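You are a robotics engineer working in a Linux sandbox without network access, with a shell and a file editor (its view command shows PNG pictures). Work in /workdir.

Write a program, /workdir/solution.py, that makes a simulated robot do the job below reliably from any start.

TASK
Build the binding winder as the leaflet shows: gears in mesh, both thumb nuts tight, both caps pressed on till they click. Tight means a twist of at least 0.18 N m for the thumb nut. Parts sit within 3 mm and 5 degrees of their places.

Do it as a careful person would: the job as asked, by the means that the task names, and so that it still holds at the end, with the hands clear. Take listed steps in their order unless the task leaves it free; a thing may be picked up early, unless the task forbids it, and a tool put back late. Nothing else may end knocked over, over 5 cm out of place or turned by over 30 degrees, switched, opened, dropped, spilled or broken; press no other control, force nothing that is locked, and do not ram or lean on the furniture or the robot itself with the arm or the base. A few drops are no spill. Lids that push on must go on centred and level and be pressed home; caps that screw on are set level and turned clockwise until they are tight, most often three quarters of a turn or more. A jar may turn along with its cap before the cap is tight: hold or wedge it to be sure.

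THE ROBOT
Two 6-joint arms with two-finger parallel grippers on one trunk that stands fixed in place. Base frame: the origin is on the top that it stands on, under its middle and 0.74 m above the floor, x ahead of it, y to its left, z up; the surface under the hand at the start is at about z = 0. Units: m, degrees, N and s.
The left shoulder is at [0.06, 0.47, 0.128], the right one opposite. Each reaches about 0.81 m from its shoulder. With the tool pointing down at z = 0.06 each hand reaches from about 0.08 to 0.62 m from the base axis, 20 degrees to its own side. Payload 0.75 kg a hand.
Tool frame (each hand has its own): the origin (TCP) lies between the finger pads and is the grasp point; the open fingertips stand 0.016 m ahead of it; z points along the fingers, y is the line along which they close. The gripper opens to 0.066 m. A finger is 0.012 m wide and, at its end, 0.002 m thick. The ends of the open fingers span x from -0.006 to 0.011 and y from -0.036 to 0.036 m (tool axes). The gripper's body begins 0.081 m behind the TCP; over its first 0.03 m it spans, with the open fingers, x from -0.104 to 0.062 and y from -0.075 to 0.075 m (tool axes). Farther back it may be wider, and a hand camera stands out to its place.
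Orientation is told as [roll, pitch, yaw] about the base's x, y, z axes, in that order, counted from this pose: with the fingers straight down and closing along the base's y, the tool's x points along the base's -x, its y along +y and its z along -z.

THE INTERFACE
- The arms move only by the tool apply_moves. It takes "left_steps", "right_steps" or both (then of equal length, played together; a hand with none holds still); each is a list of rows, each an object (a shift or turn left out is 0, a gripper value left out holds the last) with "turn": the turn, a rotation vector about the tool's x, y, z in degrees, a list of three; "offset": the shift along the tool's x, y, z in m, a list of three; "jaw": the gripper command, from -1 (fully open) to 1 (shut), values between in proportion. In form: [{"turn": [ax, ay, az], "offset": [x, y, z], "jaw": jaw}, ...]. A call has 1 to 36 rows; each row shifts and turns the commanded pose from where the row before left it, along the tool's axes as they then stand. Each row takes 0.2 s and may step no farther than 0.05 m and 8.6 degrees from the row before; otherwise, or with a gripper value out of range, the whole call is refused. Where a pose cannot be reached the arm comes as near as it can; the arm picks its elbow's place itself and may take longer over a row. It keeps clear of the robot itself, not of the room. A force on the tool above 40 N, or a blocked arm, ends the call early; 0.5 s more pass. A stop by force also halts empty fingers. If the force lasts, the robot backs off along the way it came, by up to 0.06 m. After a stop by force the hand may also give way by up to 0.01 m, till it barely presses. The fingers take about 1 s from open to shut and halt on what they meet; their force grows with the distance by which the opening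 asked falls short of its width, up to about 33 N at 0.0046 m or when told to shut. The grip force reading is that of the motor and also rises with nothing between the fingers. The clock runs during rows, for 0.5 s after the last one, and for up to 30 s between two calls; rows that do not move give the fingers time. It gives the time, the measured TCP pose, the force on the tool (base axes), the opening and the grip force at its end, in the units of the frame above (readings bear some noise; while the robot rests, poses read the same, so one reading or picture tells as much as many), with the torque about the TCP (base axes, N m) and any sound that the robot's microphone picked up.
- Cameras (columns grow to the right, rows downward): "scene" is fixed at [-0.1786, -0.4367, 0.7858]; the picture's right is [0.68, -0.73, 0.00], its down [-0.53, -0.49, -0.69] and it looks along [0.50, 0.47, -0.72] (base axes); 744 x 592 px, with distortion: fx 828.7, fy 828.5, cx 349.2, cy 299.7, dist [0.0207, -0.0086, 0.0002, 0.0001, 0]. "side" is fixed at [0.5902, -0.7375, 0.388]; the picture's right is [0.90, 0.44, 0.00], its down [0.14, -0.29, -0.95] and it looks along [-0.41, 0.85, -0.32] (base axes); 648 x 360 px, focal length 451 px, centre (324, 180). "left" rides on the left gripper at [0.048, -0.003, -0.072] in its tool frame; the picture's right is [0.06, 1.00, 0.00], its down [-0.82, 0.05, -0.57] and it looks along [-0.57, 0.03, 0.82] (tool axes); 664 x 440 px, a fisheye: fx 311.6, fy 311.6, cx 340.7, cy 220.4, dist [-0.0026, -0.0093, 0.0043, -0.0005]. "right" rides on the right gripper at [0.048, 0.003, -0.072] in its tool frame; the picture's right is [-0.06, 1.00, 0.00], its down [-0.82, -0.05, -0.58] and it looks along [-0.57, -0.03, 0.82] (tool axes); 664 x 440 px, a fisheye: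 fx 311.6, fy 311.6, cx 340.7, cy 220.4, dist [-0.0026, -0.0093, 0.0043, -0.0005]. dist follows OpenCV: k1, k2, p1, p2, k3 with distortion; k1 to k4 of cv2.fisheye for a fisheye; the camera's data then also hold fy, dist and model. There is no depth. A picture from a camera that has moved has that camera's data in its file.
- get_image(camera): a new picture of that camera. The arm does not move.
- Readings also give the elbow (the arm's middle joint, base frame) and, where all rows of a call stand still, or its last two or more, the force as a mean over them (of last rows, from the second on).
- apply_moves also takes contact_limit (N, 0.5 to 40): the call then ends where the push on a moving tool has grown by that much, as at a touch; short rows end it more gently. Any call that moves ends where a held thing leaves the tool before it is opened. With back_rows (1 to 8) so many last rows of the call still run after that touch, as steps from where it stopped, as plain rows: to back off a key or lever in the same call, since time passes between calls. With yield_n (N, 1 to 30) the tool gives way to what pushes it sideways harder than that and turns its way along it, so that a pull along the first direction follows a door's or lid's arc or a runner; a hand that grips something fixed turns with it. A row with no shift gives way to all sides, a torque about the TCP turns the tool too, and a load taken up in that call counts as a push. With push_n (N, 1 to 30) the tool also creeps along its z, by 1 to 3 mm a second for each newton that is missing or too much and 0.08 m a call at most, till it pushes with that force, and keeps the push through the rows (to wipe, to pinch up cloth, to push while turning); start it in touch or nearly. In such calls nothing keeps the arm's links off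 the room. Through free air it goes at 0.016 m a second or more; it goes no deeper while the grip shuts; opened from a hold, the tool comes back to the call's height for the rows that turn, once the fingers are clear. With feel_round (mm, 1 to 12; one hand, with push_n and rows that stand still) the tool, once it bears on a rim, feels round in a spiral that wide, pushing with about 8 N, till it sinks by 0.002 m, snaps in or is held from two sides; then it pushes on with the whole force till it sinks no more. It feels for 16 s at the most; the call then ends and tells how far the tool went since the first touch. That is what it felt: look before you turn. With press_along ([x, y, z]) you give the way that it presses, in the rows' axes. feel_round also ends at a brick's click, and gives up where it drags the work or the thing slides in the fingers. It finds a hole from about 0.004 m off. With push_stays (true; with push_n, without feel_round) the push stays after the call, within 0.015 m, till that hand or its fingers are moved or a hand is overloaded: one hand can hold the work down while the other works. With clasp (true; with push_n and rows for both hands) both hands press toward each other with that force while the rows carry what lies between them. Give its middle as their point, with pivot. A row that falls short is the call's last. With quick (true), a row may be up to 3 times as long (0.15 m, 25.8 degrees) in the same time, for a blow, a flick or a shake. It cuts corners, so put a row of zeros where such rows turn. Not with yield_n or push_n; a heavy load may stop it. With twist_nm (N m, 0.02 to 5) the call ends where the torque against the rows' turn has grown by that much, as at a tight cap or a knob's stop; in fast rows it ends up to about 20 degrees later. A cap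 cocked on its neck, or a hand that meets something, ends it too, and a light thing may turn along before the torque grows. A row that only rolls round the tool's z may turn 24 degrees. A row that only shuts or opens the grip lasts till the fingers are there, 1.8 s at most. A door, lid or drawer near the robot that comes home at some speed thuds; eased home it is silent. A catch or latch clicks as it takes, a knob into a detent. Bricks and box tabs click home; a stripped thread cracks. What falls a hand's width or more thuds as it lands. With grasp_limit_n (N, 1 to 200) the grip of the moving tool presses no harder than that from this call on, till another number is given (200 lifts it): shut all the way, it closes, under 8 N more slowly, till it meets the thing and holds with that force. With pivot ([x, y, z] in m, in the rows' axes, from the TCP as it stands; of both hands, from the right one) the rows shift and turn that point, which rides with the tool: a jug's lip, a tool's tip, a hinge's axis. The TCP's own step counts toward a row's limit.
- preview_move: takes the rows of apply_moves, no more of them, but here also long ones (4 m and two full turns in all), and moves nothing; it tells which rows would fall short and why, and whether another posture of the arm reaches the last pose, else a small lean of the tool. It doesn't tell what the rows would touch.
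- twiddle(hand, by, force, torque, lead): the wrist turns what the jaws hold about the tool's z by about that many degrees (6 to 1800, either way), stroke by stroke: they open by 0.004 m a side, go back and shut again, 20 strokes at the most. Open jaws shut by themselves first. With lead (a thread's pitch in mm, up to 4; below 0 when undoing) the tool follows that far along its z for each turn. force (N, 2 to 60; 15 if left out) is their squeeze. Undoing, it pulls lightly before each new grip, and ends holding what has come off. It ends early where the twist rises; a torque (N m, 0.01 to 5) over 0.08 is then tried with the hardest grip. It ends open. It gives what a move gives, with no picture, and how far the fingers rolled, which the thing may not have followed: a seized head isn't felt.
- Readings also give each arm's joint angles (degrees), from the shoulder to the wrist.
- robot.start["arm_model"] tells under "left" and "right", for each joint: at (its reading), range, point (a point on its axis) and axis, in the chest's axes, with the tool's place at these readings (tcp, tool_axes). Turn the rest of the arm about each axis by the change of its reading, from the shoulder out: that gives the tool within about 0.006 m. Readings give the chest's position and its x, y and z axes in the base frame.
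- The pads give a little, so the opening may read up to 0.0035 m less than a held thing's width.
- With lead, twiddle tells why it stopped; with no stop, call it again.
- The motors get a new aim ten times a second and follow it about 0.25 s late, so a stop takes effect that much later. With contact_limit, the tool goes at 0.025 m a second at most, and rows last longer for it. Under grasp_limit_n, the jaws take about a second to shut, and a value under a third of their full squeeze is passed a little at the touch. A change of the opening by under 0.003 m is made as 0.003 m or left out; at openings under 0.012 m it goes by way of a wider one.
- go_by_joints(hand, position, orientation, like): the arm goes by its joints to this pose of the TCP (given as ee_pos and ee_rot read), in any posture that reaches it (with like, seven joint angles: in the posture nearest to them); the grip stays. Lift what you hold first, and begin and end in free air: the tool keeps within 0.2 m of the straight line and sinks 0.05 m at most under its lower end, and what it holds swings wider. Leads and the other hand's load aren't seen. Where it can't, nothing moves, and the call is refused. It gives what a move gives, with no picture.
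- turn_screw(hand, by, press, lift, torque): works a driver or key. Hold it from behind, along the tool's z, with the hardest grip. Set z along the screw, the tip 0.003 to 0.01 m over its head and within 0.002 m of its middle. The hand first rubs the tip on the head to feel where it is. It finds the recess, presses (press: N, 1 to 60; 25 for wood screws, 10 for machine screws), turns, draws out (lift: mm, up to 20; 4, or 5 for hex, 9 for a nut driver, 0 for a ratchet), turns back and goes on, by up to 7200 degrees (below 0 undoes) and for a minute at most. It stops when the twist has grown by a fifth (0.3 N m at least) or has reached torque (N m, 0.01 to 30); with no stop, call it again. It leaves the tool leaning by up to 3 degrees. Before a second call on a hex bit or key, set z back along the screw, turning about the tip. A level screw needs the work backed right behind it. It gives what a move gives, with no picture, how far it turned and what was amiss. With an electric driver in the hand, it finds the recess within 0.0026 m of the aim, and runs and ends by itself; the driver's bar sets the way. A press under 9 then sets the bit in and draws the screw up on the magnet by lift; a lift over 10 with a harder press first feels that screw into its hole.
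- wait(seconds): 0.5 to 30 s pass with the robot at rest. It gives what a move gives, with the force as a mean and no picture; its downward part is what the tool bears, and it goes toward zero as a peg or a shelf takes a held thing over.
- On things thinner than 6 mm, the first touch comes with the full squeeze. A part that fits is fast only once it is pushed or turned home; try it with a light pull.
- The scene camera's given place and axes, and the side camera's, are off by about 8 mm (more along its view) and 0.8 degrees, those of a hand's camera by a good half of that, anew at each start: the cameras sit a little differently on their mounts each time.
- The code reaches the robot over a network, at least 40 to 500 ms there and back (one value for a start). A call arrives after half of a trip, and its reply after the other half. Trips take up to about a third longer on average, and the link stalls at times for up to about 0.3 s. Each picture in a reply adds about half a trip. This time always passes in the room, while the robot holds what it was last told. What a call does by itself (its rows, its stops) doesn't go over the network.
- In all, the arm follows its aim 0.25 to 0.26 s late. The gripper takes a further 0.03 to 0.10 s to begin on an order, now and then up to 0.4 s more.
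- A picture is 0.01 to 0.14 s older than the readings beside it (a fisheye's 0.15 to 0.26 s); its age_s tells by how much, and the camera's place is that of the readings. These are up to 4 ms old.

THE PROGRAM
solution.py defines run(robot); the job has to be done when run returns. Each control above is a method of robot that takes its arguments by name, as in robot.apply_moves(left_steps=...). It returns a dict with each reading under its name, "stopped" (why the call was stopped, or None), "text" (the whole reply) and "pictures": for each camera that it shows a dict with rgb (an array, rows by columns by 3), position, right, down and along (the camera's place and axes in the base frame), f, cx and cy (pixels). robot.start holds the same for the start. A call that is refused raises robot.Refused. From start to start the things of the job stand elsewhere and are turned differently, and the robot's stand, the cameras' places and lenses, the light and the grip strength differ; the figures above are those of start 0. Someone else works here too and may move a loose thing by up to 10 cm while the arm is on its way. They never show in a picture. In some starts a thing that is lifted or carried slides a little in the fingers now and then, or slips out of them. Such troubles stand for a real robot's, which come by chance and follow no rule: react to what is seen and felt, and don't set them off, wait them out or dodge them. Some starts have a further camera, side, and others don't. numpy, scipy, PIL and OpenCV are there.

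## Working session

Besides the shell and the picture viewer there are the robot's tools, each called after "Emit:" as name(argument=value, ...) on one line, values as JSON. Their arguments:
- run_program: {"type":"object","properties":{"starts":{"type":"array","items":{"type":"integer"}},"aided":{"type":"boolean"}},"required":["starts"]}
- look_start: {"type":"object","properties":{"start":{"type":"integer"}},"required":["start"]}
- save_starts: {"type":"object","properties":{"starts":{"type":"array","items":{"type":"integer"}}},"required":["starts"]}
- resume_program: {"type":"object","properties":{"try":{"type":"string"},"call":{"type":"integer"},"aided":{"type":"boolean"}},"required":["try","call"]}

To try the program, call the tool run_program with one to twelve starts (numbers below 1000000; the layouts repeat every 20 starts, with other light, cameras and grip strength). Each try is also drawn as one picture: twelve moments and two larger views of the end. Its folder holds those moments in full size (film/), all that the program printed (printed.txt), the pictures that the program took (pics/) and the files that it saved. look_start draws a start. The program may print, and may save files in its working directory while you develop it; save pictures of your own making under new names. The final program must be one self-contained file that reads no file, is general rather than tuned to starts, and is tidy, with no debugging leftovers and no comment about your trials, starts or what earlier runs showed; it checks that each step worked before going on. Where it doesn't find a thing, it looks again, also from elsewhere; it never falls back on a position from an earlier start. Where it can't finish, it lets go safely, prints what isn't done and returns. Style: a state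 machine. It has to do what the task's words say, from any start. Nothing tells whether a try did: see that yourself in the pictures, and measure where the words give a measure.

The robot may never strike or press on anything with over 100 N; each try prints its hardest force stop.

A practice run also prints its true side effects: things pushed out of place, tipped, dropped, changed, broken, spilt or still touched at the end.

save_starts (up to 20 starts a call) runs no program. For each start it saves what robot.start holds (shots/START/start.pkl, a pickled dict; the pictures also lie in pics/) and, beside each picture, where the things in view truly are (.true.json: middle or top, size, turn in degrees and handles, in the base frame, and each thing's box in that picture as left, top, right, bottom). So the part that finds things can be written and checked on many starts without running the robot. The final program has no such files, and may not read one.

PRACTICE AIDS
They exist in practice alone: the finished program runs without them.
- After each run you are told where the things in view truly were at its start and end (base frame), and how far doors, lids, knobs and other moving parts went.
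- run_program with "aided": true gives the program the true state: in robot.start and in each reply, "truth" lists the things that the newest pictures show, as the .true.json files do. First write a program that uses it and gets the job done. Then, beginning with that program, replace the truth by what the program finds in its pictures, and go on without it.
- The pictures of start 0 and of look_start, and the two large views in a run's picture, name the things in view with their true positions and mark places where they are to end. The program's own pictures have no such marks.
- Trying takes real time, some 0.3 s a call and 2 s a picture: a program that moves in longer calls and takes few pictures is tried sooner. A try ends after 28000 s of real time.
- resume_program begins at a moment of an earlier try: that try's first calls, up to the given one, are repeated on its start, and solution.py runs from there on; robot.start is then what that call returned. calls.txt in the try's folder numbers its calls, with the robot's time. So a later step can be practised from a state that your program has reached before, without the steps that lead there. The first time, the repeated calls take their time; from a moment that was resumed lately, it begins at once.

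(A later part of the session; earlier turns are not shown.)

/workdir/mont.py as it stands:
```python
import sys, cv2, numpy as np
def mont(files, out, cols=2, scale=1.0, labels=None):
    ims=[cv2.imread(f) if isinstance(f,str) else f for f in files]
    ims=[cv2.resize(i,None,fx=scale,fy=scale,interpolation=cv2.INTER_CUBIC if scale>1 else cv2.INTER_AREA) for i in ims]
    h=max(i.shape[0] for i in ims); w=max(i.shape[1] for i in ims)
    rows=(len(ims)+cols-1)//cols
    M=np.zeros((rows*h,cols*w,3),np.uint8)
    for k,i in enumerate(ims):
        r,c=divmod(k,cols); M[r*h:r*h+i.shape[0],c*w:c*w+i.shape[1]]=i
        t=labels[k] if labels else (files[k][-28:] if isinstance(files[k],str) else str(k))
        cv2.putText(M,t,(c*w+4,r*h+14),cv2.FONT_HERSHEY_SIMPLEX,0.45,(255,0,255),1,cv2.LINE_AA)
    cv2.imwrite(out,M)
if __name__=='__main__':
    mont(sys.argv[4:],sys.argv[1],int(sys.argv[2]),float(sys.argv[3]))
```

Emit:
run_program(starts=[0])

```text
start 0: the program ran to its end; ended at 189 s after 152 calls; force stops 0; side effects: none; picture: runs/004_start0/film.png
truly, at the start (base frame, m): large gear middle [0.214, -0.177, 0.038], turned 16.0 degrees; small gear middle [0.15, -0.028, 0.031], turned -98.0 degrees; middle gear middle [0.181, 0.042, 0.02], turned 102.0 degrees; bridge plate middle [0.445, 0.05, 0.028], turned -90.0 degrees; crank middle [0.36, -0.305, 0.032], turned -117.0 degrees; binding reel middle [0.367, 0.302, 0.024], turned -153.0 degrees; thumb nut middle [0.499, 0.248, 0.02], turned 1.0 degrees; thumb nut middle [0.358, -0.137, 0.02], turned 152.0 degrees; crank cap middle [0.461, -0.119, 0.019], turned 110.0 degrees; reel cap middle [0.371, 0.231, 0.019], turned -102.0 degrees; winder base middle [0.305, 0.05,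 0.041], turned -90.0 degrees; grey project board middle [0.35, 0.05, 0.012], turned -90.0 degrees; turned star flag middle [0.395, -0.394, 0.001], its own corners [[0.422, -0.432, 0.001], [0.42, -0.356, 0.001], [0.322, -0.394, 0.0], [0.322, -0.394, 0.0]], 100% lying open; turned holly flag middle [0.267, -0.396, 0.001], its own corners [[0.291, -0.435, 0.001], [0.294, -0.36, 0.001], [0.193, -0.393, 0.0], [0.193, -0.393, 0.0]], 100% lying open; turned deer flag middle [0.394, -0.505, 0.001], its own corners [[0.42, -0.543, 0.001], [0.42, -0.467, 0.001], [0.32, -0.505, 0.001], [0.32, -0.505, 0.001]], 100% lying open; winder leaflet middle [0.629, 0.033, 0.133], turned -91.0 degrees
truly, at the end (base frame, m): large gear middle [0.214, -0.177, 0.038], turned 16.0 degrees; small gear middle [0.15, -0.028, 0.031], turned -98.0 degrees; middle gear middle [0.181, 0.042, 0.02], turned 102.0 degrees; bridge plate middle [0.445, 0.05, 0.028], turned -90.0 degrees; crank middle [0.36, -0.305, 0.032], turned -117.0 degrees; binding reel middle [0.399, 0.303, 0.024], turned -133.0 degrees; thumb nut middle [0.499, 0.248, 0.02], turned 1.0 degrees; thumb nut middle [0.358, -0.137, 0.02], turned 152.0 degrees; crank cap middle [0.46, -0.119, 0.019], turned 111.0 degrees; reel cap middle [0.371, 0.231, 0.019], turned -102.0 degrees; turned holly flag middle [0.267, -0.396, 0.001], its own corners [[0.291, -0.435, 0.001], [0.294, -0.36, 0.001], [0.193, -0.393, 0.0], [0.193, -0.393, 0.0]], 100% lying open; turned star flag middle [0.395, -0.394, 0.001], its own corners [[0.422, -0.432, 0.001], [0.42, -0.356, 0.001], [0.322, -0.394, 0.0], [0.322, -0.394, 0.0]], 100% lying open; winder base middle [0.305, 0.05, 0.041], turned -90.0 degrees; grey project board middle [0.35, 0.05, 0.012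], turned -90.0 degrees; turned deer flag middle [0.394, -0.505, 0.001], its own corners [[0.42, -0.543, 0.001], [0.42, -0.467, 0.001], [0.32, -0.505, 0.001], [0.32, -0.505, 0.001]], 100% lying open; turned forest flag middle [0.259, -0.521, 0.001], its own corners [[0.272, -0.565, 0.001], [0.295, -0.493, 0.001], [0.189, -0.5, 0.0], [0.189, -0.5, 0.0]], 100% lying open
01]
left_finger_gap: 0.0661
left_gripper_force: 0.0
left_joint angles: [20.8, -2.9, 0.0, 90.5, 0.6, 92.2, 9.3]
left_elbow: [0.1012, 0.4539, 0.4309]
rig
 right t 161.9 cmd [ 0.214 -0.177  0.09 ] [ 0. 25.  0.] pos [0.2119, -0.2222, 0.0895] [-0.2, 24.3, -0.2] F [-5.0, -4.3, -0.4] gap 0.0661 0.0 None []
clock: 161.9
left_ee_pos: [0.3817, 0.3454, 0.2437]
left_ee_rot: [-0.7, -0.2, -11.5]
left_wrist_force: [0.1, 1.2, 0.1]
left_torque: [0.03, 0.02, 0.02]
left_finger_gap: 0.0661
left_gripper_force: 0.1
left_joint angles: [20.8, -2.9, 0.0, 90.5, 0.6, 92.2, 9.3]
left_elbow: [0.1012, 0.4539, 0.4309]
right_
 right t 166.5 cmd [ 0.214 -0.177  0.09 ] [ 0.  0. 70.] pos [0.2144, -0.2197, 0.0884] [0.0, 0.3, 69.3] F [3.8, 6.8, 0.3] gap 0.0661 0.1 None []
clock: 166.5
left_ee_pos: [0.3817, 0.3454, 0.2437]
left_ee_rot: [-0.7, -0.2, -11.5]
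left_wrist_force: [0.3, -0.2, -0.6]
left_torque: [0.01, 0.0, -0.02]
left_finger_gap: 0.0661
left_gripper_force: 0.1
left_joint angles: [20.8, -2.9, 0.0, 90.5, 0.6, 92.2, 9.3]
left_elbow: [0.1012, 0.4539, 0.4309]
righ
 right t 171.7 cmd [ 0.2   -0.177  0.09 ] [  0. -25. -30.] pos [0.1995, -0.2229, 0.0893] [-1.1, -24.1, -23.5] F [-0.7, -5.7, -2.3] gap 0.0661 0.0 None []
clock: 171.7
left_ee_pos: [0.3817, 0.3454, 0.2437]
left_ee_rot: [-0.7, -0.2, -11.5]
left_wrist_force: [0.1, -0.1, 0.3]
left_torque: [0.01, -0.03, 0.0]
left_finger_gap: 0.0661
left_gripper_force: 0.0
left_joint angles: [20.8, -2.9, 0.0, 90.5, 0.6, 92.2, 9.3]
left_elbow: [0.1012, 0.4539, 0.4309]
right
 right t 175.2 cmd [ 0.3  -0.2   0.15] [0. 0. 0.] pos [0.3008, -0.2346, 0.1478] [-0.5, 1.1, 5.8] F [-4.7, -4.9, -1.8] gap 0.0661 0.0 None []
clock: 175.2
left_ee_pos: [0.3817, 0.3454, 0.2436]
left_ee_rot: [-0.7, -0.2, -11.5]
left_wrist_force: [-0.7, 0.3, -0.3]
left_torque: [0.02, -0.01, 0.02]
left_finger_gap: 0.0661
left_gripper_force: 0.2
left_joint angles: [20.8, -2.9, 0.0, 90.5, 0.6, 92.2, 9.3]
left_elbow: [0.1012, 0.4539, 0.4309]
rig
 right t 178.2 cmd [ 0.3  -0.2   0.15] [0. 0. 0.] pos [0.301, -0.2333, 0.148] [-0.6, 1.5, 5.8] F [-5.3, -5.0, -2.2] gap 0.05 0.1 None []
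 right t 181.1 cmd [ 0.3  -0.2   0.15] [0. 0. 0.] pos [0.3013, -0.233, 0.1483] [-0.6, 1.4, 5.8] F [-2.0, -0.3, -0.4] gap 0.0329 0.1 None []
 right t 183.9 cmd [ 0.3  -0.2   0.15] [0. 0. 0.] pos [0.3014, -0.2329, 0.1486] [-0.5, 1.4, 5.8] F [-1.7, -2.0, 0.1] gap 0.0161 0.1 None []
 right t 186.8 cmd [ 0.3  -0.2   0.15] [0. 0. 0.] pos [0.3016, -0.2328, 0.1487] [-0.5, 1.4, 5.8] F [-1.1, -1.3, -0.5] gap 0.0 26.1 None []
```

```bash
cd /workdir; head -c 1500 runs/004_start0/printed.txt; echo; ls runs/004_start0; python3 - <<'E'
import pickle,numpy as np
D=pickle.load(open('runs/004_start0/log.pkl','rb'))
for i,l in enumerate(D['log']):
    r=l['read'];s=l['side']
    extra=[k for k in r if not any(k.startswith(x) for x in('left','right','chest','clock','stopped'))]
    print(i,s[0],r[s+'_ee_pos'],r[s+'_ee_rot'],[int(a) for a in r[s+'_joint angles']],{k:r[k] for k in extra} if extra else '')
E
```

```text
left hand would fall short: row 2 (row 2: the arm is stretched; short by 0.468 m and 0.0 degrees; no clear posture reaches the last pose from here) ['stopped', 'text', 'left hand would fall short', 'pictures']
 left t 92.2 cmd [0.16 0.   0.09] [  0.   0. -90.] pos [0.1672, 0.0216, 0.0833] [0.5, 0.1, -78.6] F [-1.7, 6.6, -0.7] gap 0.0661 0.2 None []
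clock: 92.2
left_ee_pos: [0.1672, 0.0216, 0.0833]
left_ee_rot: [0.5, 0.1, -78.6]
left_wrist_force: [-1.7, 6.6, -0.7]
left_torque: [0.0, 0.06, 0.03]
left_finger_gap: 0.0661
left_gripper_force: 0.2
left_joint angles: [76.8, 24.0, 0.0, 84.3, -0.5, 71.7, -1.7]
left_elbow: [0.1, 0.298, 0.3781]
left hand 
 left t 95.8 cmd [ 0.16  -0.028  0.09 ] [  0.   0. -30.] pos [0.1712, 0.0037, 0.0846] [0.4, -0.5, -41.4] F [-1.4, 9.5, -0.6] gap 0.0661 0.1 None []
clock: 95.8
left_ee_pos: [0.1712, 0.0037, 0.0846]
left_ee_rot: [0.4, -0.5, -41.4]
left_wrist_force: [-1.4, 9.5, -0.6]
left_torque: [-0.19, 0.03, -0.02]
left_finger_gap: 0.0661
left_gripper_force: 0.1
left_joint angles: [76.8, 27.3, 0.0, 78.7, -0.6, 73.8, 35.5]
left_elbow: [0.1031, 0.2851, 0.3669]
le
 left t 99.3 cmd [0.2  0.1  0.15] [0. 0. 0.] pos [0.2341, 0.1168, 0.1415] [0.1, -0.3, -11.8] F [3.4, -8.3, -0.1] gap 0.0661 0.1 None []
clock: 99.3
left_ee_pos: [0.2341, 0.1168, 0.1415]
left_ee_rot: [0.1, -0.3, -11.8]
left_wrist_force: [3.4, -8.3, -0.1]
left_torque: [-0.22, -0.04, -0.01]
left_finger_gap: 0.0661
left_gripper_force: 0.1
left_joint angles: [63.9, 8.5, 0.0, 95.9, -0.3, 75.5, 52.2]
le
calls.txt
film
film.png
log.pkl
pics
printed.txt
solution.py
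0 l [0.2983, 0.0542, 0.2208] [0.2, 0.1, -0.2] [60, 25, 0, 55, 0, 99, 59] 
1 l [0.3, 0.0506, 0.1415] [-0.2, -0.1, -0.1] [60, 25, 0, 70, 0, 83, 60] 
2 l [0.3008, 0.05, 0.1055] [-0.6, -0.3, -0.1] [60, 26, 0, 75, 0, 77, 60] 
3 l [0.3, 0.1496, 0.0961] [0.4, 0.3, 0.0] [53, 12, 0, 99, 0, 68, 53] 
4 l [0.299, -0.0305, 0.0996] [-0.1, 0.0, -0.2] [64, 45, 0, 44, 0, 90, 64] 
5 l [0.2513, 0.0495, 0.0941] [0.7, 0.3, -0.1] [65, 24, 0, 82, 0, 74, 65] 
6 l [0.2983, 0.0506, 0.1013] [-0.5, 0.0, 59.6] [60, 26, 0, 76, 0, 76, 120] 
7 l [0.2987, 0.0501, 0.1011] [0.2, -0.1, -59.7] [60, 27, 0, 75, 0, 77, 0] 
8 l [0.3002, 0.1491, 0.0969] [-0.4, 0.4, -89.6] [53, 12, 0, 99, 0, 68, -36] 
9 l [0.2983, 0.1017, 0.1024] [-0.1, 24.5, -0.5] [49, 29, 0, 75, 18, 92, 46] 
10 l [0.2489, 0.1008, 0.0856] [0.8, -24.7, 0.0] [74, 12, 0, 105, -28, 58, 88] 
11 l [0.4393, 0.1026, 0.0904] [-0.3, -0.2, 0.2] [44, 37, 0, 60, 0, 82, 44] 
12 l [0.4198, 0.0083, 0.0805] [-0.1, 0.0, -0.2] [52, 60, 0, 19, 0, 100, 51] 
13 l [0.4403, 0.168, 0.0605] [-0.3, 1.1, -44.7] [38, 30, 0, 77, 0, 72, -6] 
14 l [0.3693, 0.3072, 0.0672] [-0.2, 0.7, -0.4] [27, 6, 0, 114, 0, 60, 26] 
15 l [0.3687, 0.3078, 0.0708] [-0.6, 20.1, 29.2] [19, 13, 0, 106, 15, 74, 42] 
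16 l [0.3218, 0.3071, 0.0478] [-0.5, -24.7, 0.9] [42, -7, 0, 140, -31, 32, 67] 
17 l [0.368, 0.2387, 0.0504] [-0.3, -0.3, -0.2] [36, 13, 0, 108, 0, 58, 36] 
18 l [0.3685, 0.2379, 0.0505] [-0.2, -0.4, -49.7] [36, 13, 0, 107, 0, 58, -13] 
19 l [0.4778, 0.2584, 0.0509] [-0.4, 0.1, -0.4] [26, 27, 0, 85, 0, 67, 26] 
20 l [0.4601, 0.2578, 0.0343] [0.0, -24.0, 0.3] [33, 16, 0, 110, -23, 35, 51] 
21 l [0.2997, 0.2105, 0.1132] [0.5, 0.4, 0.0] [47, 3, 0, 108, 0, 68, 47] 
22 l [0.1817, 0.0508, 0.0997] [-0.2, -0.4, 0.0] [73, 18, 0, 90, 0, 71, 74] 
23 l [0.1826, 0.0478, 0.0739] [0.2, -0.7, -49.6] [74, 20, 0, 92, 0, 66, 24] 
24 l [0.1672, 0.0216, 0.0833] [0.5, 0.1, -78.6] [76, 24, 0, 84, 0, 71, -1] 
25 l [0.1712, 0.0037, 0.0846] [0.4, -0.5, -41.4] [76, 27, 0, 78, 0, 73, 35] 
26 l [0.2341, 0.1168, 0.1415] [0.1, -0.3, -11.8] [63, 8, 0, 95, 0, 75, 52] 
27 l [0.3805, 0.3461, 0.2428] [-0.5, -0.3, -11.5] [20, -3, 0, 91, 0, 91, 9] 
28 r [0.2992, -0.101, 0.2206] [-0.1, 0.0, 0.0] [57, 16, 0, 69, 0, 94, 57] 
29 r [0.2985, -0.0031, 0.0999] [-0.6, 0.1, -0.1] [63, 37, 0, 59, 0, 84, 63] 
30 r [0.3009, 0.0567, 0.0988] [-0.4, 0.0, 0.0] [65, 59, 0, 16, 0, 103, 65] 
31 r [0.2997, -0.1024, 0.0935] [-0.9, 0.3, -0.3] [57, 19, 0, 88, 0, 72, 57] 
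32 r [0.2991, -0.1032, 0.0933] [0.0, 0.8, 69.8] [57, 19, 0, 89, 0, 71, -12] 
33 r [0.3599, -0.1781, 0.0499] [0.1, -0.1, 0.2] [44, 19, 0, 99, 0, 61, 44] 
34 r [0.3596, -0.1784, 0.0497] [0.0, -0.1, 49.8] [44, 19, 0, 99, 0, 61, -5] 
35 r [0.4576, -0.1641, 0.0501] [0.1, 0.0, 0.1] [37, 33, 0, 74, 0, 71, 37] 
36 r [0.4401, -0.1635, 0.0424] [0.0, -19.0, 19.6] [41, 22, 0, 98, -10, 42, 28] 
37 r [0.3595, -0.3416, 0.0871] [-0.1, 0.0, 0.0] [23, 0, 0, 117, 0, 62, 23] 
38 r [0.3602, -0.3411, 0.0743] [-0.2, -0.9, 59.9] [23, 1, 0, 119, 0, 58, -37] 
39 r [0.3303, -0.3424, 0.0693] [0.4, -24.9, -0.6] [34, -13, 0, 141, -24, 33, 53] 
40 r [0.3569, -0.3427, 0.0801] [0.3, 25.0, -39.6] [11, 9, 0, 110, 20, 76, 43] 
41 r [0.2127, -0.2234, 0.1044] [-0.7, 0.3, -0.1] [58, -7, 0, 122, 0, 65, 58] 
42 r [0.2119, -0.2222, 0.0895] [-0.2, 24.3, -0.2] [46, 4, 0, 115, 17, 77, 40] 
43 r [0.2144, -0.2197, 0.0884] [0.0, 0.3, 69.3] [58, -5, 0, 123, 0, 61, -11] 
44 r [0.1995, -0.2229, 0.0893] [-1.1, -24.1, -23.5] [76, -4, 0, 126, -25, 65, 112] 
45 r [0.3008, -0.2346, 0.1478] [-0.5, 1.1, 5.8] [44, -1, 0, 107, 0, 75, 38] 
46 r [0.301, -0.2333, 0.148] [-0.6, 1.5, 5.8] [44, -1, 0, 106, 0, 75, 38] 
47 r [0.3013, -0.233, 0.1483] [-0.6, 1.4, 5.8] [44, 0, 0, 106, 0, 75, 38] 
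48 r [0.3014, -0.2329, 0.1486] [-0.5, 1.4, 5.8] [44, 0, 0, 106, 0, 75, 38] 
49 r [0.3016, -0.2328, 0.1487] [-0.5, 1.4, 5.8] [44, 0, 0, 106, 0, 75, 38] 
```

```bash
cd /workdir; grep -n "fall\|short" runs/004_start0/printed.txt | head; python3 - <<'E'
import pickle,numpy as np,cv2
from mont import mont
D=pickle.load(open('runs/004_start0/log.pkl','rb'))
print([ (i,k,l['read'][k]) for i,l in enumerate(D['log']) for k in l['read'] if k.startswith(l['side']+' ') and 'allow a turn' not in k])
idx=[0,2,3,5,6,9,10,12,14]
mont([D['log'][i]['pic']['rgb'][...,::-1] for i in idx],'view/a.png',3,1.0,[str(i) for i in idx])
idx=[16,17,20,23,25,37,39,41,49]
mont([D['log'][i]['pic']['rgb'][...,::-1] for i in idx],'view/b.png',3,1.0,[str(i) for i in idx])
E
```

```text
1:left hand would fall short: row 2 (row 2: the arm is stretched; short by 0.468 m and 0.0 degrees; no clear posture reaches the last pose from here) ['stopped', 'text', 'left hand would fall short', 'pictures']
[(12, 'left hand out of reach, approached as far as the arm can', 'row 4 (row 4: the arm is stretched; short by 0.008 m and 0.0 degrees)'), (24, 'left hand out of reach, approached as far as the arm can', "row 4 (row 4: the arm would meet the robot's body; short by 0.003 m and 3.0 degrees)"), (25, 'left hand out of reach, approached as far as the arm can', "row 6 (row 6: the arm would meet the robot's body; short by 0.003 m and 8.0 degrees)"), (30, 'right hand out of reach, approached as far as the arm can', 'row 3 (row 3: joint 3 at its end (1 is at the shoulder); short by 0.019 m and 0.0 degrees)'), (44, 'right hand out of reach, approached as far as the arm can', "row 13 (row 13: the arm would meet the robot's body; short by 0.001 m and 6.0 degrees)")]
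```

View /workdir/view/a.png

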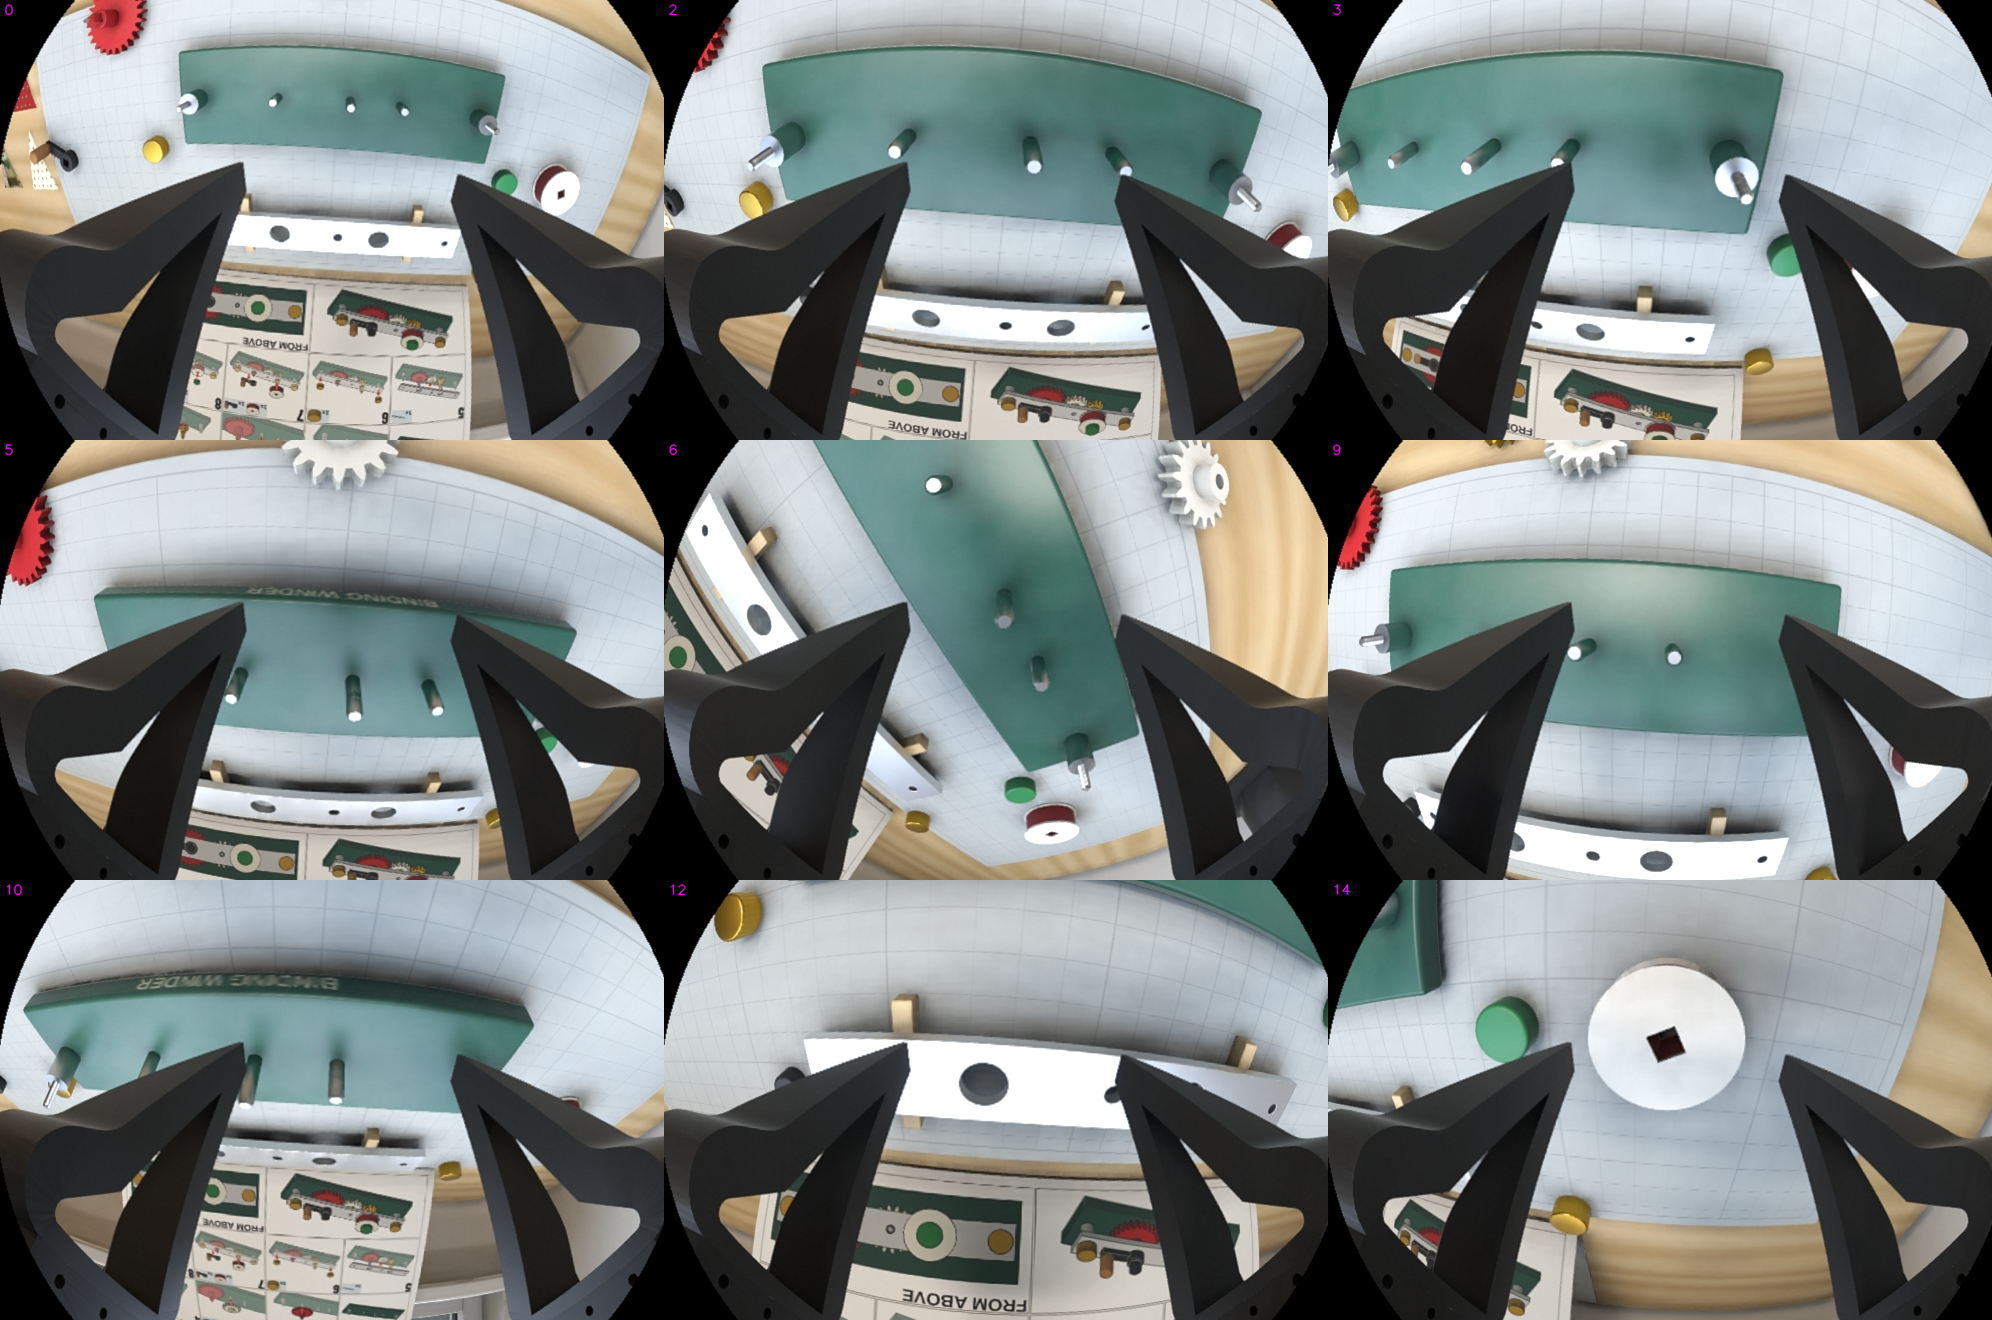

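View /workdir/view/b.png

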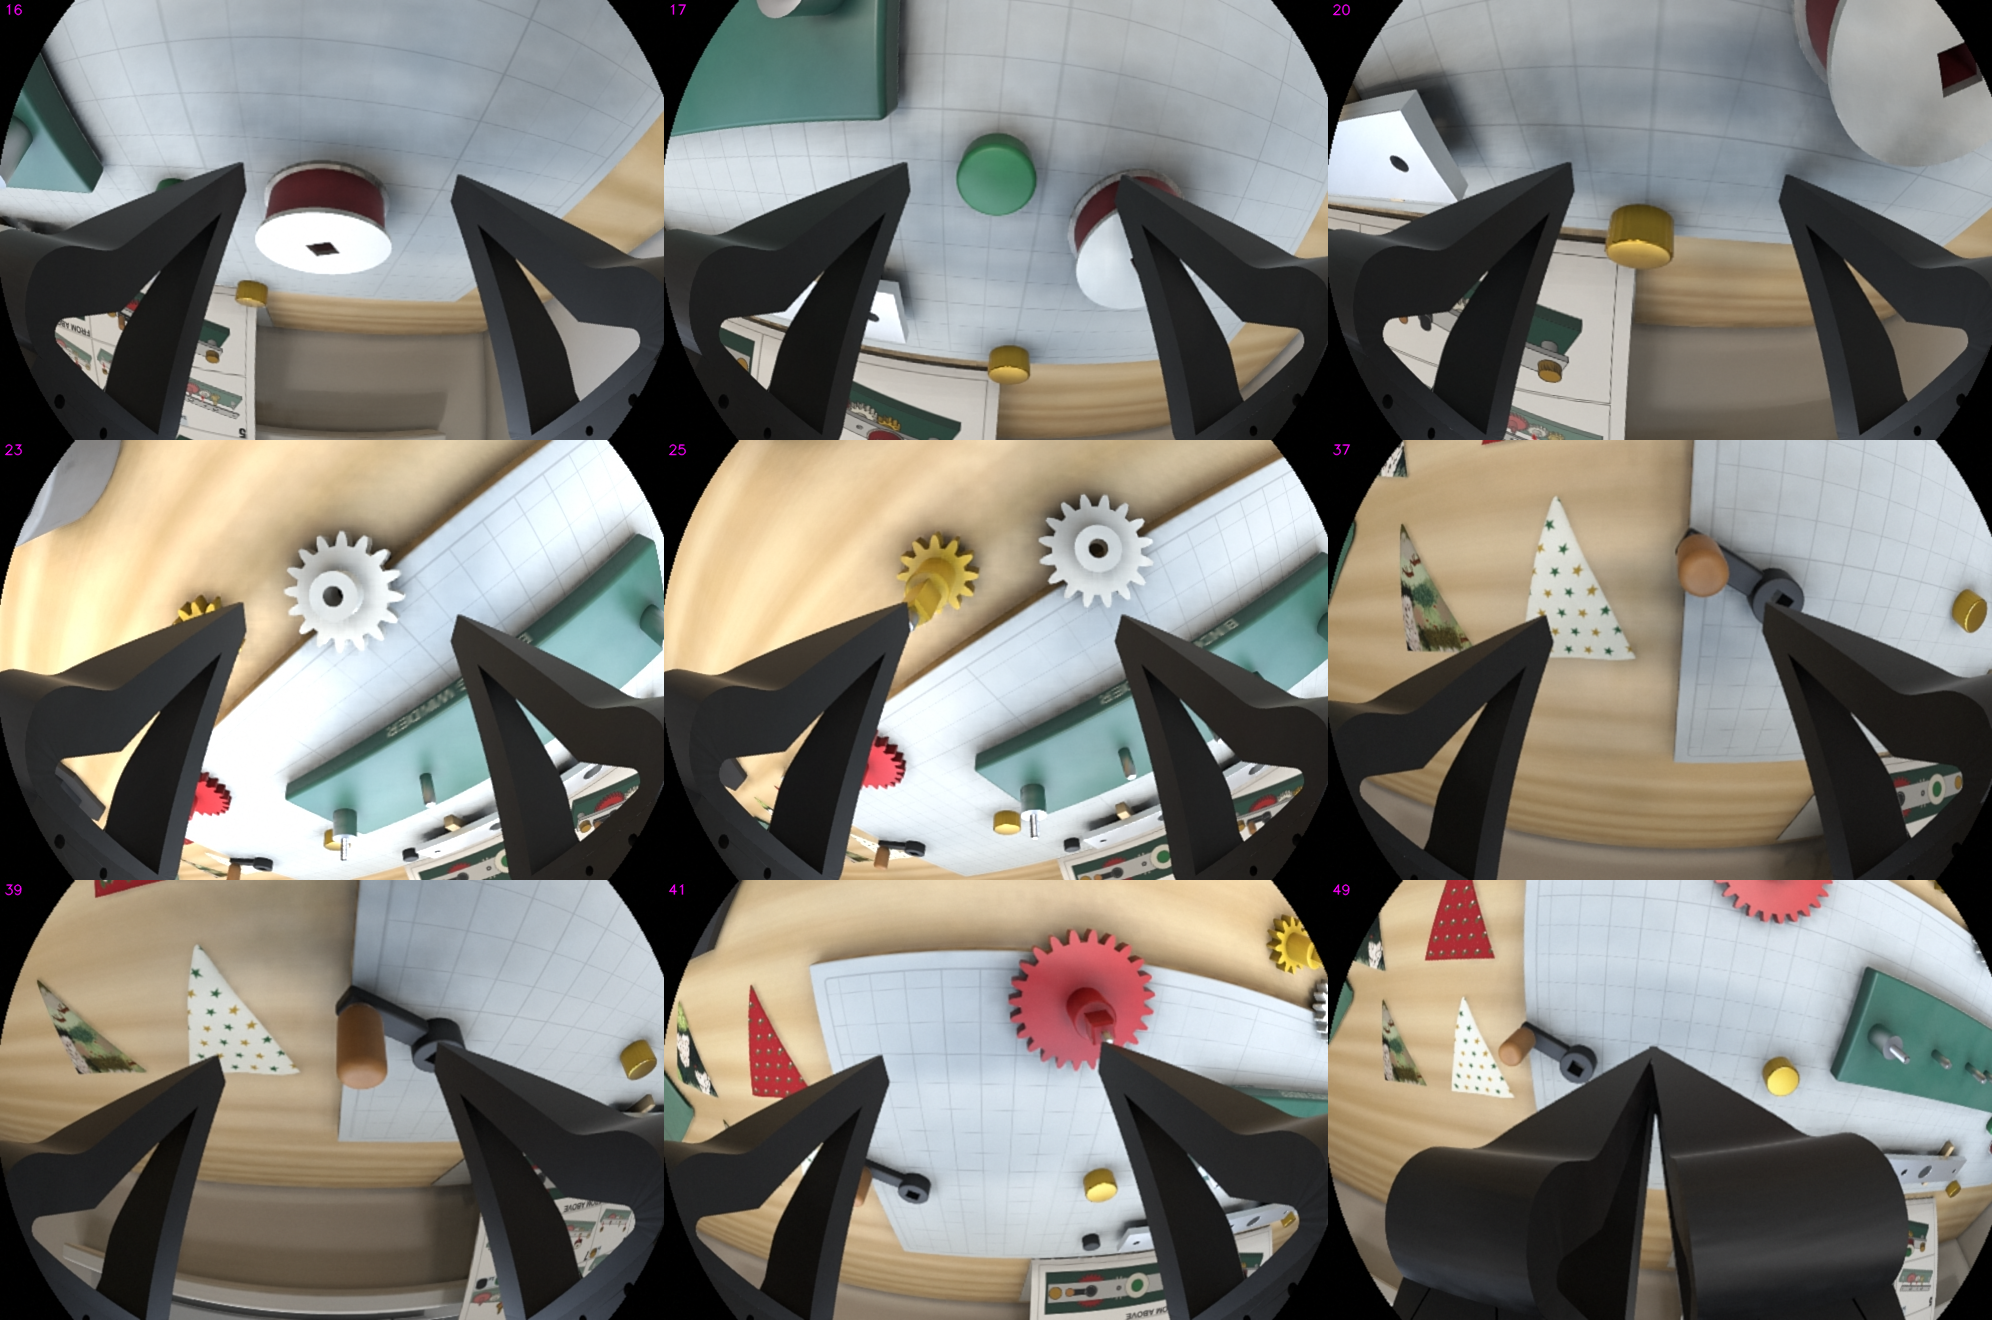

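```bash
cd /workdir; python3 - <<'E'
import pickle,numpy as np,cv2
from mont import mont
D=pickle.load(open('runs/004_start0/log.pkl','rb'))
L=D['log']
def crop(i,x,y,s=130): 
    im=L[i]['pic']['rgb'][...,::-1]; im=cv2.copyMakeBorder(im,200,200,200,200,0)
    return im[y+200-s//2:y+200+s//2,x+200-s//2:x+200+s//2]
# locate red / yellow blobs
def blob(i,kind):
    im=L[i]['pic']['rgb'].astype(int);r,g,b=im[...,0],im[...,1],im[...,2]
    m=((r>1.7*g)&(r>90)) if kind=='r' else ((r>2.2*b)&(g>1.8*b)&(r>90))
    n,lab,st,c=cv2.connectedComponentsWithStats(m.astype(np.uint8))
    k=1+np.argmax(st[1:,4]);return int(c[k][0]),int(c[k][1])
cs=[crop(3,405,170),crop(5,390,250),crop(6,410,320),crop(25,270,140),crop(22,*blob(22,'y')),crop(24,*blob(24,'y')),crop(41,425,135,150)[10:140,10:140],crop(43,*blob(43,'r')),crop(44,*blob(44,'r')),crop(26,*blob(26,'y')),crop(38,400,190),crop(25,435,110)]
mont(cs,'view/a.png',4,3.4)
E
```

```text
(no output)
```

View /workdir/view/a.png

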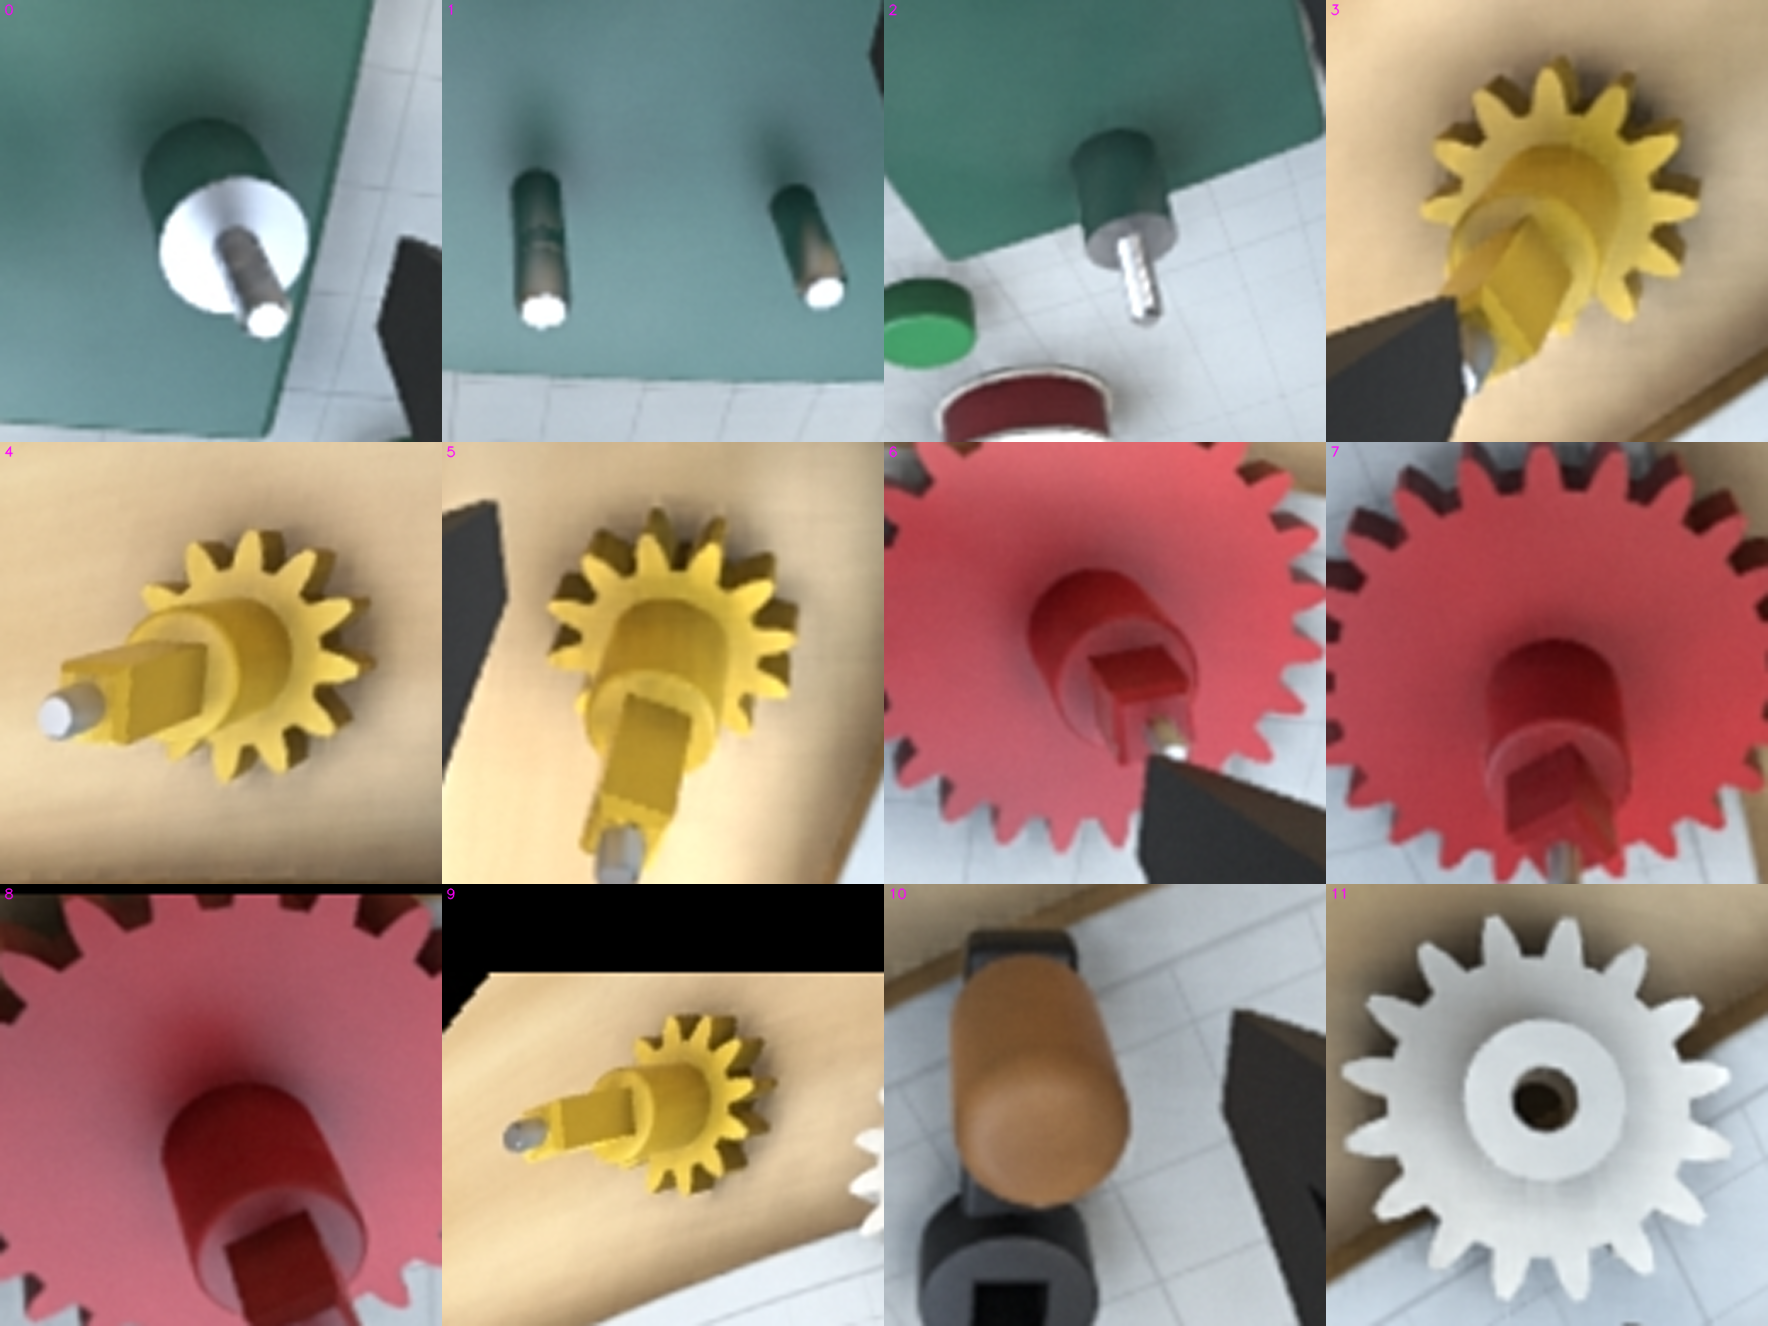

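```bash
cd /workdir
cat > v0.py <<'E'
import numpy as np, cv2, pickle
from scipy.spatial.transform import Rotation as Rot
R0=np.diag([-1.,1.,-1.])
def rpy2R(r): return Rot.from_euler('xyz',r,degrees=True).as_matrix()@R0
def mk(R=None,p=(0,0,0)):
    T=np.eye(4); T[:3,3]=p
    if R is not None:T[:3,:3]=R
    return T
def inv(T): return mk(T[:3,:3].T,-T[:3,:3].T@T[:3,3])
def tf(T,P): return P@T[:3,:3].T+T[:3,3]
def ex(x): return mk(Rot.from_rotvec(x[:3]).as_matrix(),x[3:6])
def lg(T): return np.r_[Rot.from_matrix(T[:3,:3]).as_rotvec(),T[:3,3]]
def camT(p):
    M=np.c_[p['right'],p['down'],p['along']];U,_,V=np.linalg.svd(M);return mk(U@V,p['position'])
def proj(p,P):
    k=p['dist'];r=np.hypot(P[...,0],P[...,1])+1e-12;t=np.arctan2(r,P[...,2]);t2=t*t
    d=t*(1+t2*(k[0]+t2*(k[1]+t2*(k[2]+t2*k[3]))))/r
    return np.stack([p['cx']+p['f']*d*P[...,0],p['cy']+p['fy']*d*P[...,1]],-1)
def ray(p,uv):
    uv=np.asarray(uv,float);k=p['dist'];x=(uv[...,0]-p['cx'])/p['f'];y=(uv[...,1]-p['cy'])/p['fy'];r=np.hypot(x,y)+1e-12;t=r.copy()
    for _ in range(6):
        t2=t*t;t=r/(1+t2*(k[0]+t2*(k[1]+t2*(k[2]+t2*k[3]))))
    return np.stack([np.sin(t)*x/r,np.sin(t)*y/r,np.cos(t)],-1)
def ortho(p,T,z,x0,x1,y0,y1,res):
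    X,Y=np.meshgrid(np.arange(x1,x0,-res),np.arange(y1,y0,-res),indexing='ij')
    uv=proj(p,tf(inv(T),np.stack([X,Y,np.full_like(X,z)],-1))).astype(np.float32)
    return cv2.remap(p['rgb'],uv[...,0],uv[...,1],cv2.INTER_CUBIC)
E
python3 - <<'E'
from v0 import *
from scipy.optimize import least_squares
from mont import mont
D=pickle.load(open('runs/004_start0/log.pkl','rb'));L=D['log']
p=L[0]['pic']
# hand-picked corners in picture 0
uv=np.array([[179,52],[505,75],[486,163],[187,142],[649,76],[459,229],[452,258]],float)
def P(z): return np.array([[.26,-.095,z],[.26,.195,z],[.35,.195,z],[.35,-.095,z],[.19,.43,.012],[.425,.19,.032],[.465,.19,.032]])
T0=camT(p)
r=least_squares(lambda x:(proj(p,tf(inv(T0@ex(x)),P(x[6])))-uv).ravel(),np.r_[np.zeros(6),.026])
print(np.degrees(r.x[:3]),r.x[3:]*1000,r.fun.round(1))
T=T0@ex(r.x)
a=ortho(p,T,.012,.15,.53,-.15,.45,.0004)
g=cv2.cvtColor(a,cv2.COLOR_RGB2GRAY).astype(np.float32);h=g/cv2.GaussianBlur(g,(0,0),5)
cv2.imwrite('view/a.png',np.clip(128+(h-1)*1500,0,255))
E
```

```text
[ 2.19394548 -0.15126694 -1.43627923] [-0.27116848  6.04110063 -0.21981145 30.48622888] [ 0.8 -1.2  0.  -0.  -1.8  1.6 -0.5  1.   0.4 -0.8  2.1 -0.3 -0.9 -0.5]<stdin>:14: RuntimeWarning: invalid value encountered in divide
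[ WARN:0@0.652] global loadsave.cpp:1063 imwrite_ Unsupported depth image for selected encoder is fallbacked to CV_8U.
```

View /workdir/view/a.png

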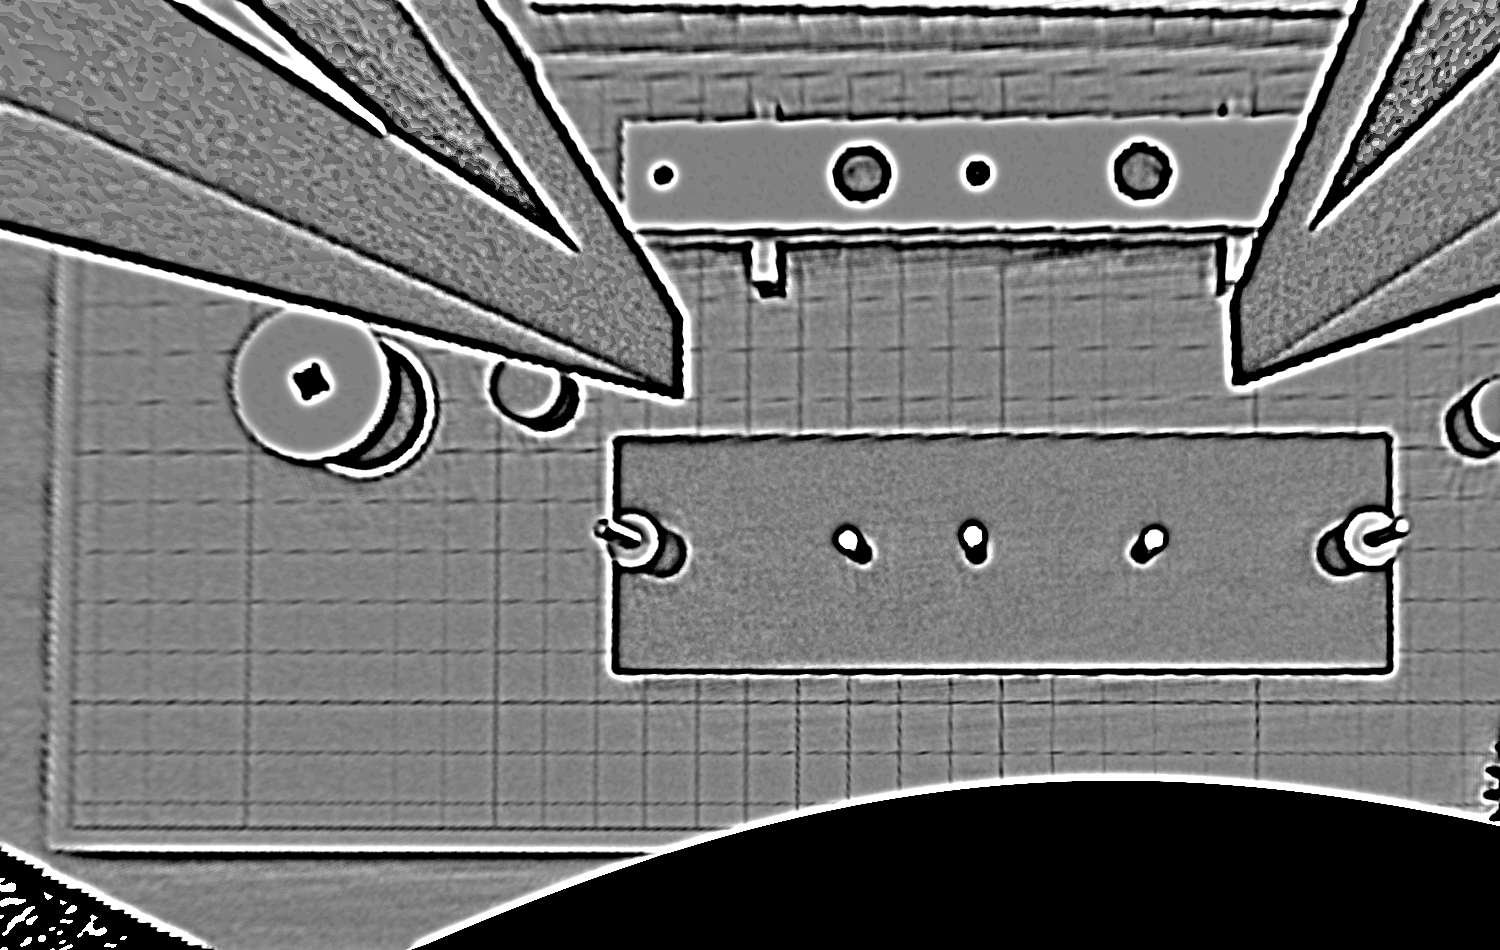

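```bash
cd /workdir; python3 - <<'E'
from v0 import *
from mont import mont
D=pickle.load(open('runs/004_start0/log.pkl','rb'));L=D['log']
ims=[]
for i in (45,47):
    im=L[i]['pic']['rgb'][...,::-1].astype(np.float32)/255
    im=(np.clip(im*2.5,0,1)**0.6*255).astype(np.uint8)[140:440,0:664]
    im=cv2.resize(im,None,fx=2.5,fy=2.5,interpolation=cv2.INTER_CUBIC)
    for x in range(0,664,50): cv2.line(im,(int((x+.5)*2.5),0),(int((x+.5)*2.5),12),(0,0,255),1); cv2.putText(im,str(x),(int(x*2.5)+3,24),0,.5,(0,0,255))
    for y in range(150,440,50): cv2.line(im,(0,int((y-140+.5)*2.5)),(12,int((y-140+.5)*2.5)),(0,0,255),1); cv2.putText(im,str(y),(14,int((y-140)*2.5)+5),0,.5,(0,0,255))
    ims.append(im)
cv2.imwrite('view/a.png',np.vstack(ims))
E
```

```text
(no output)
```

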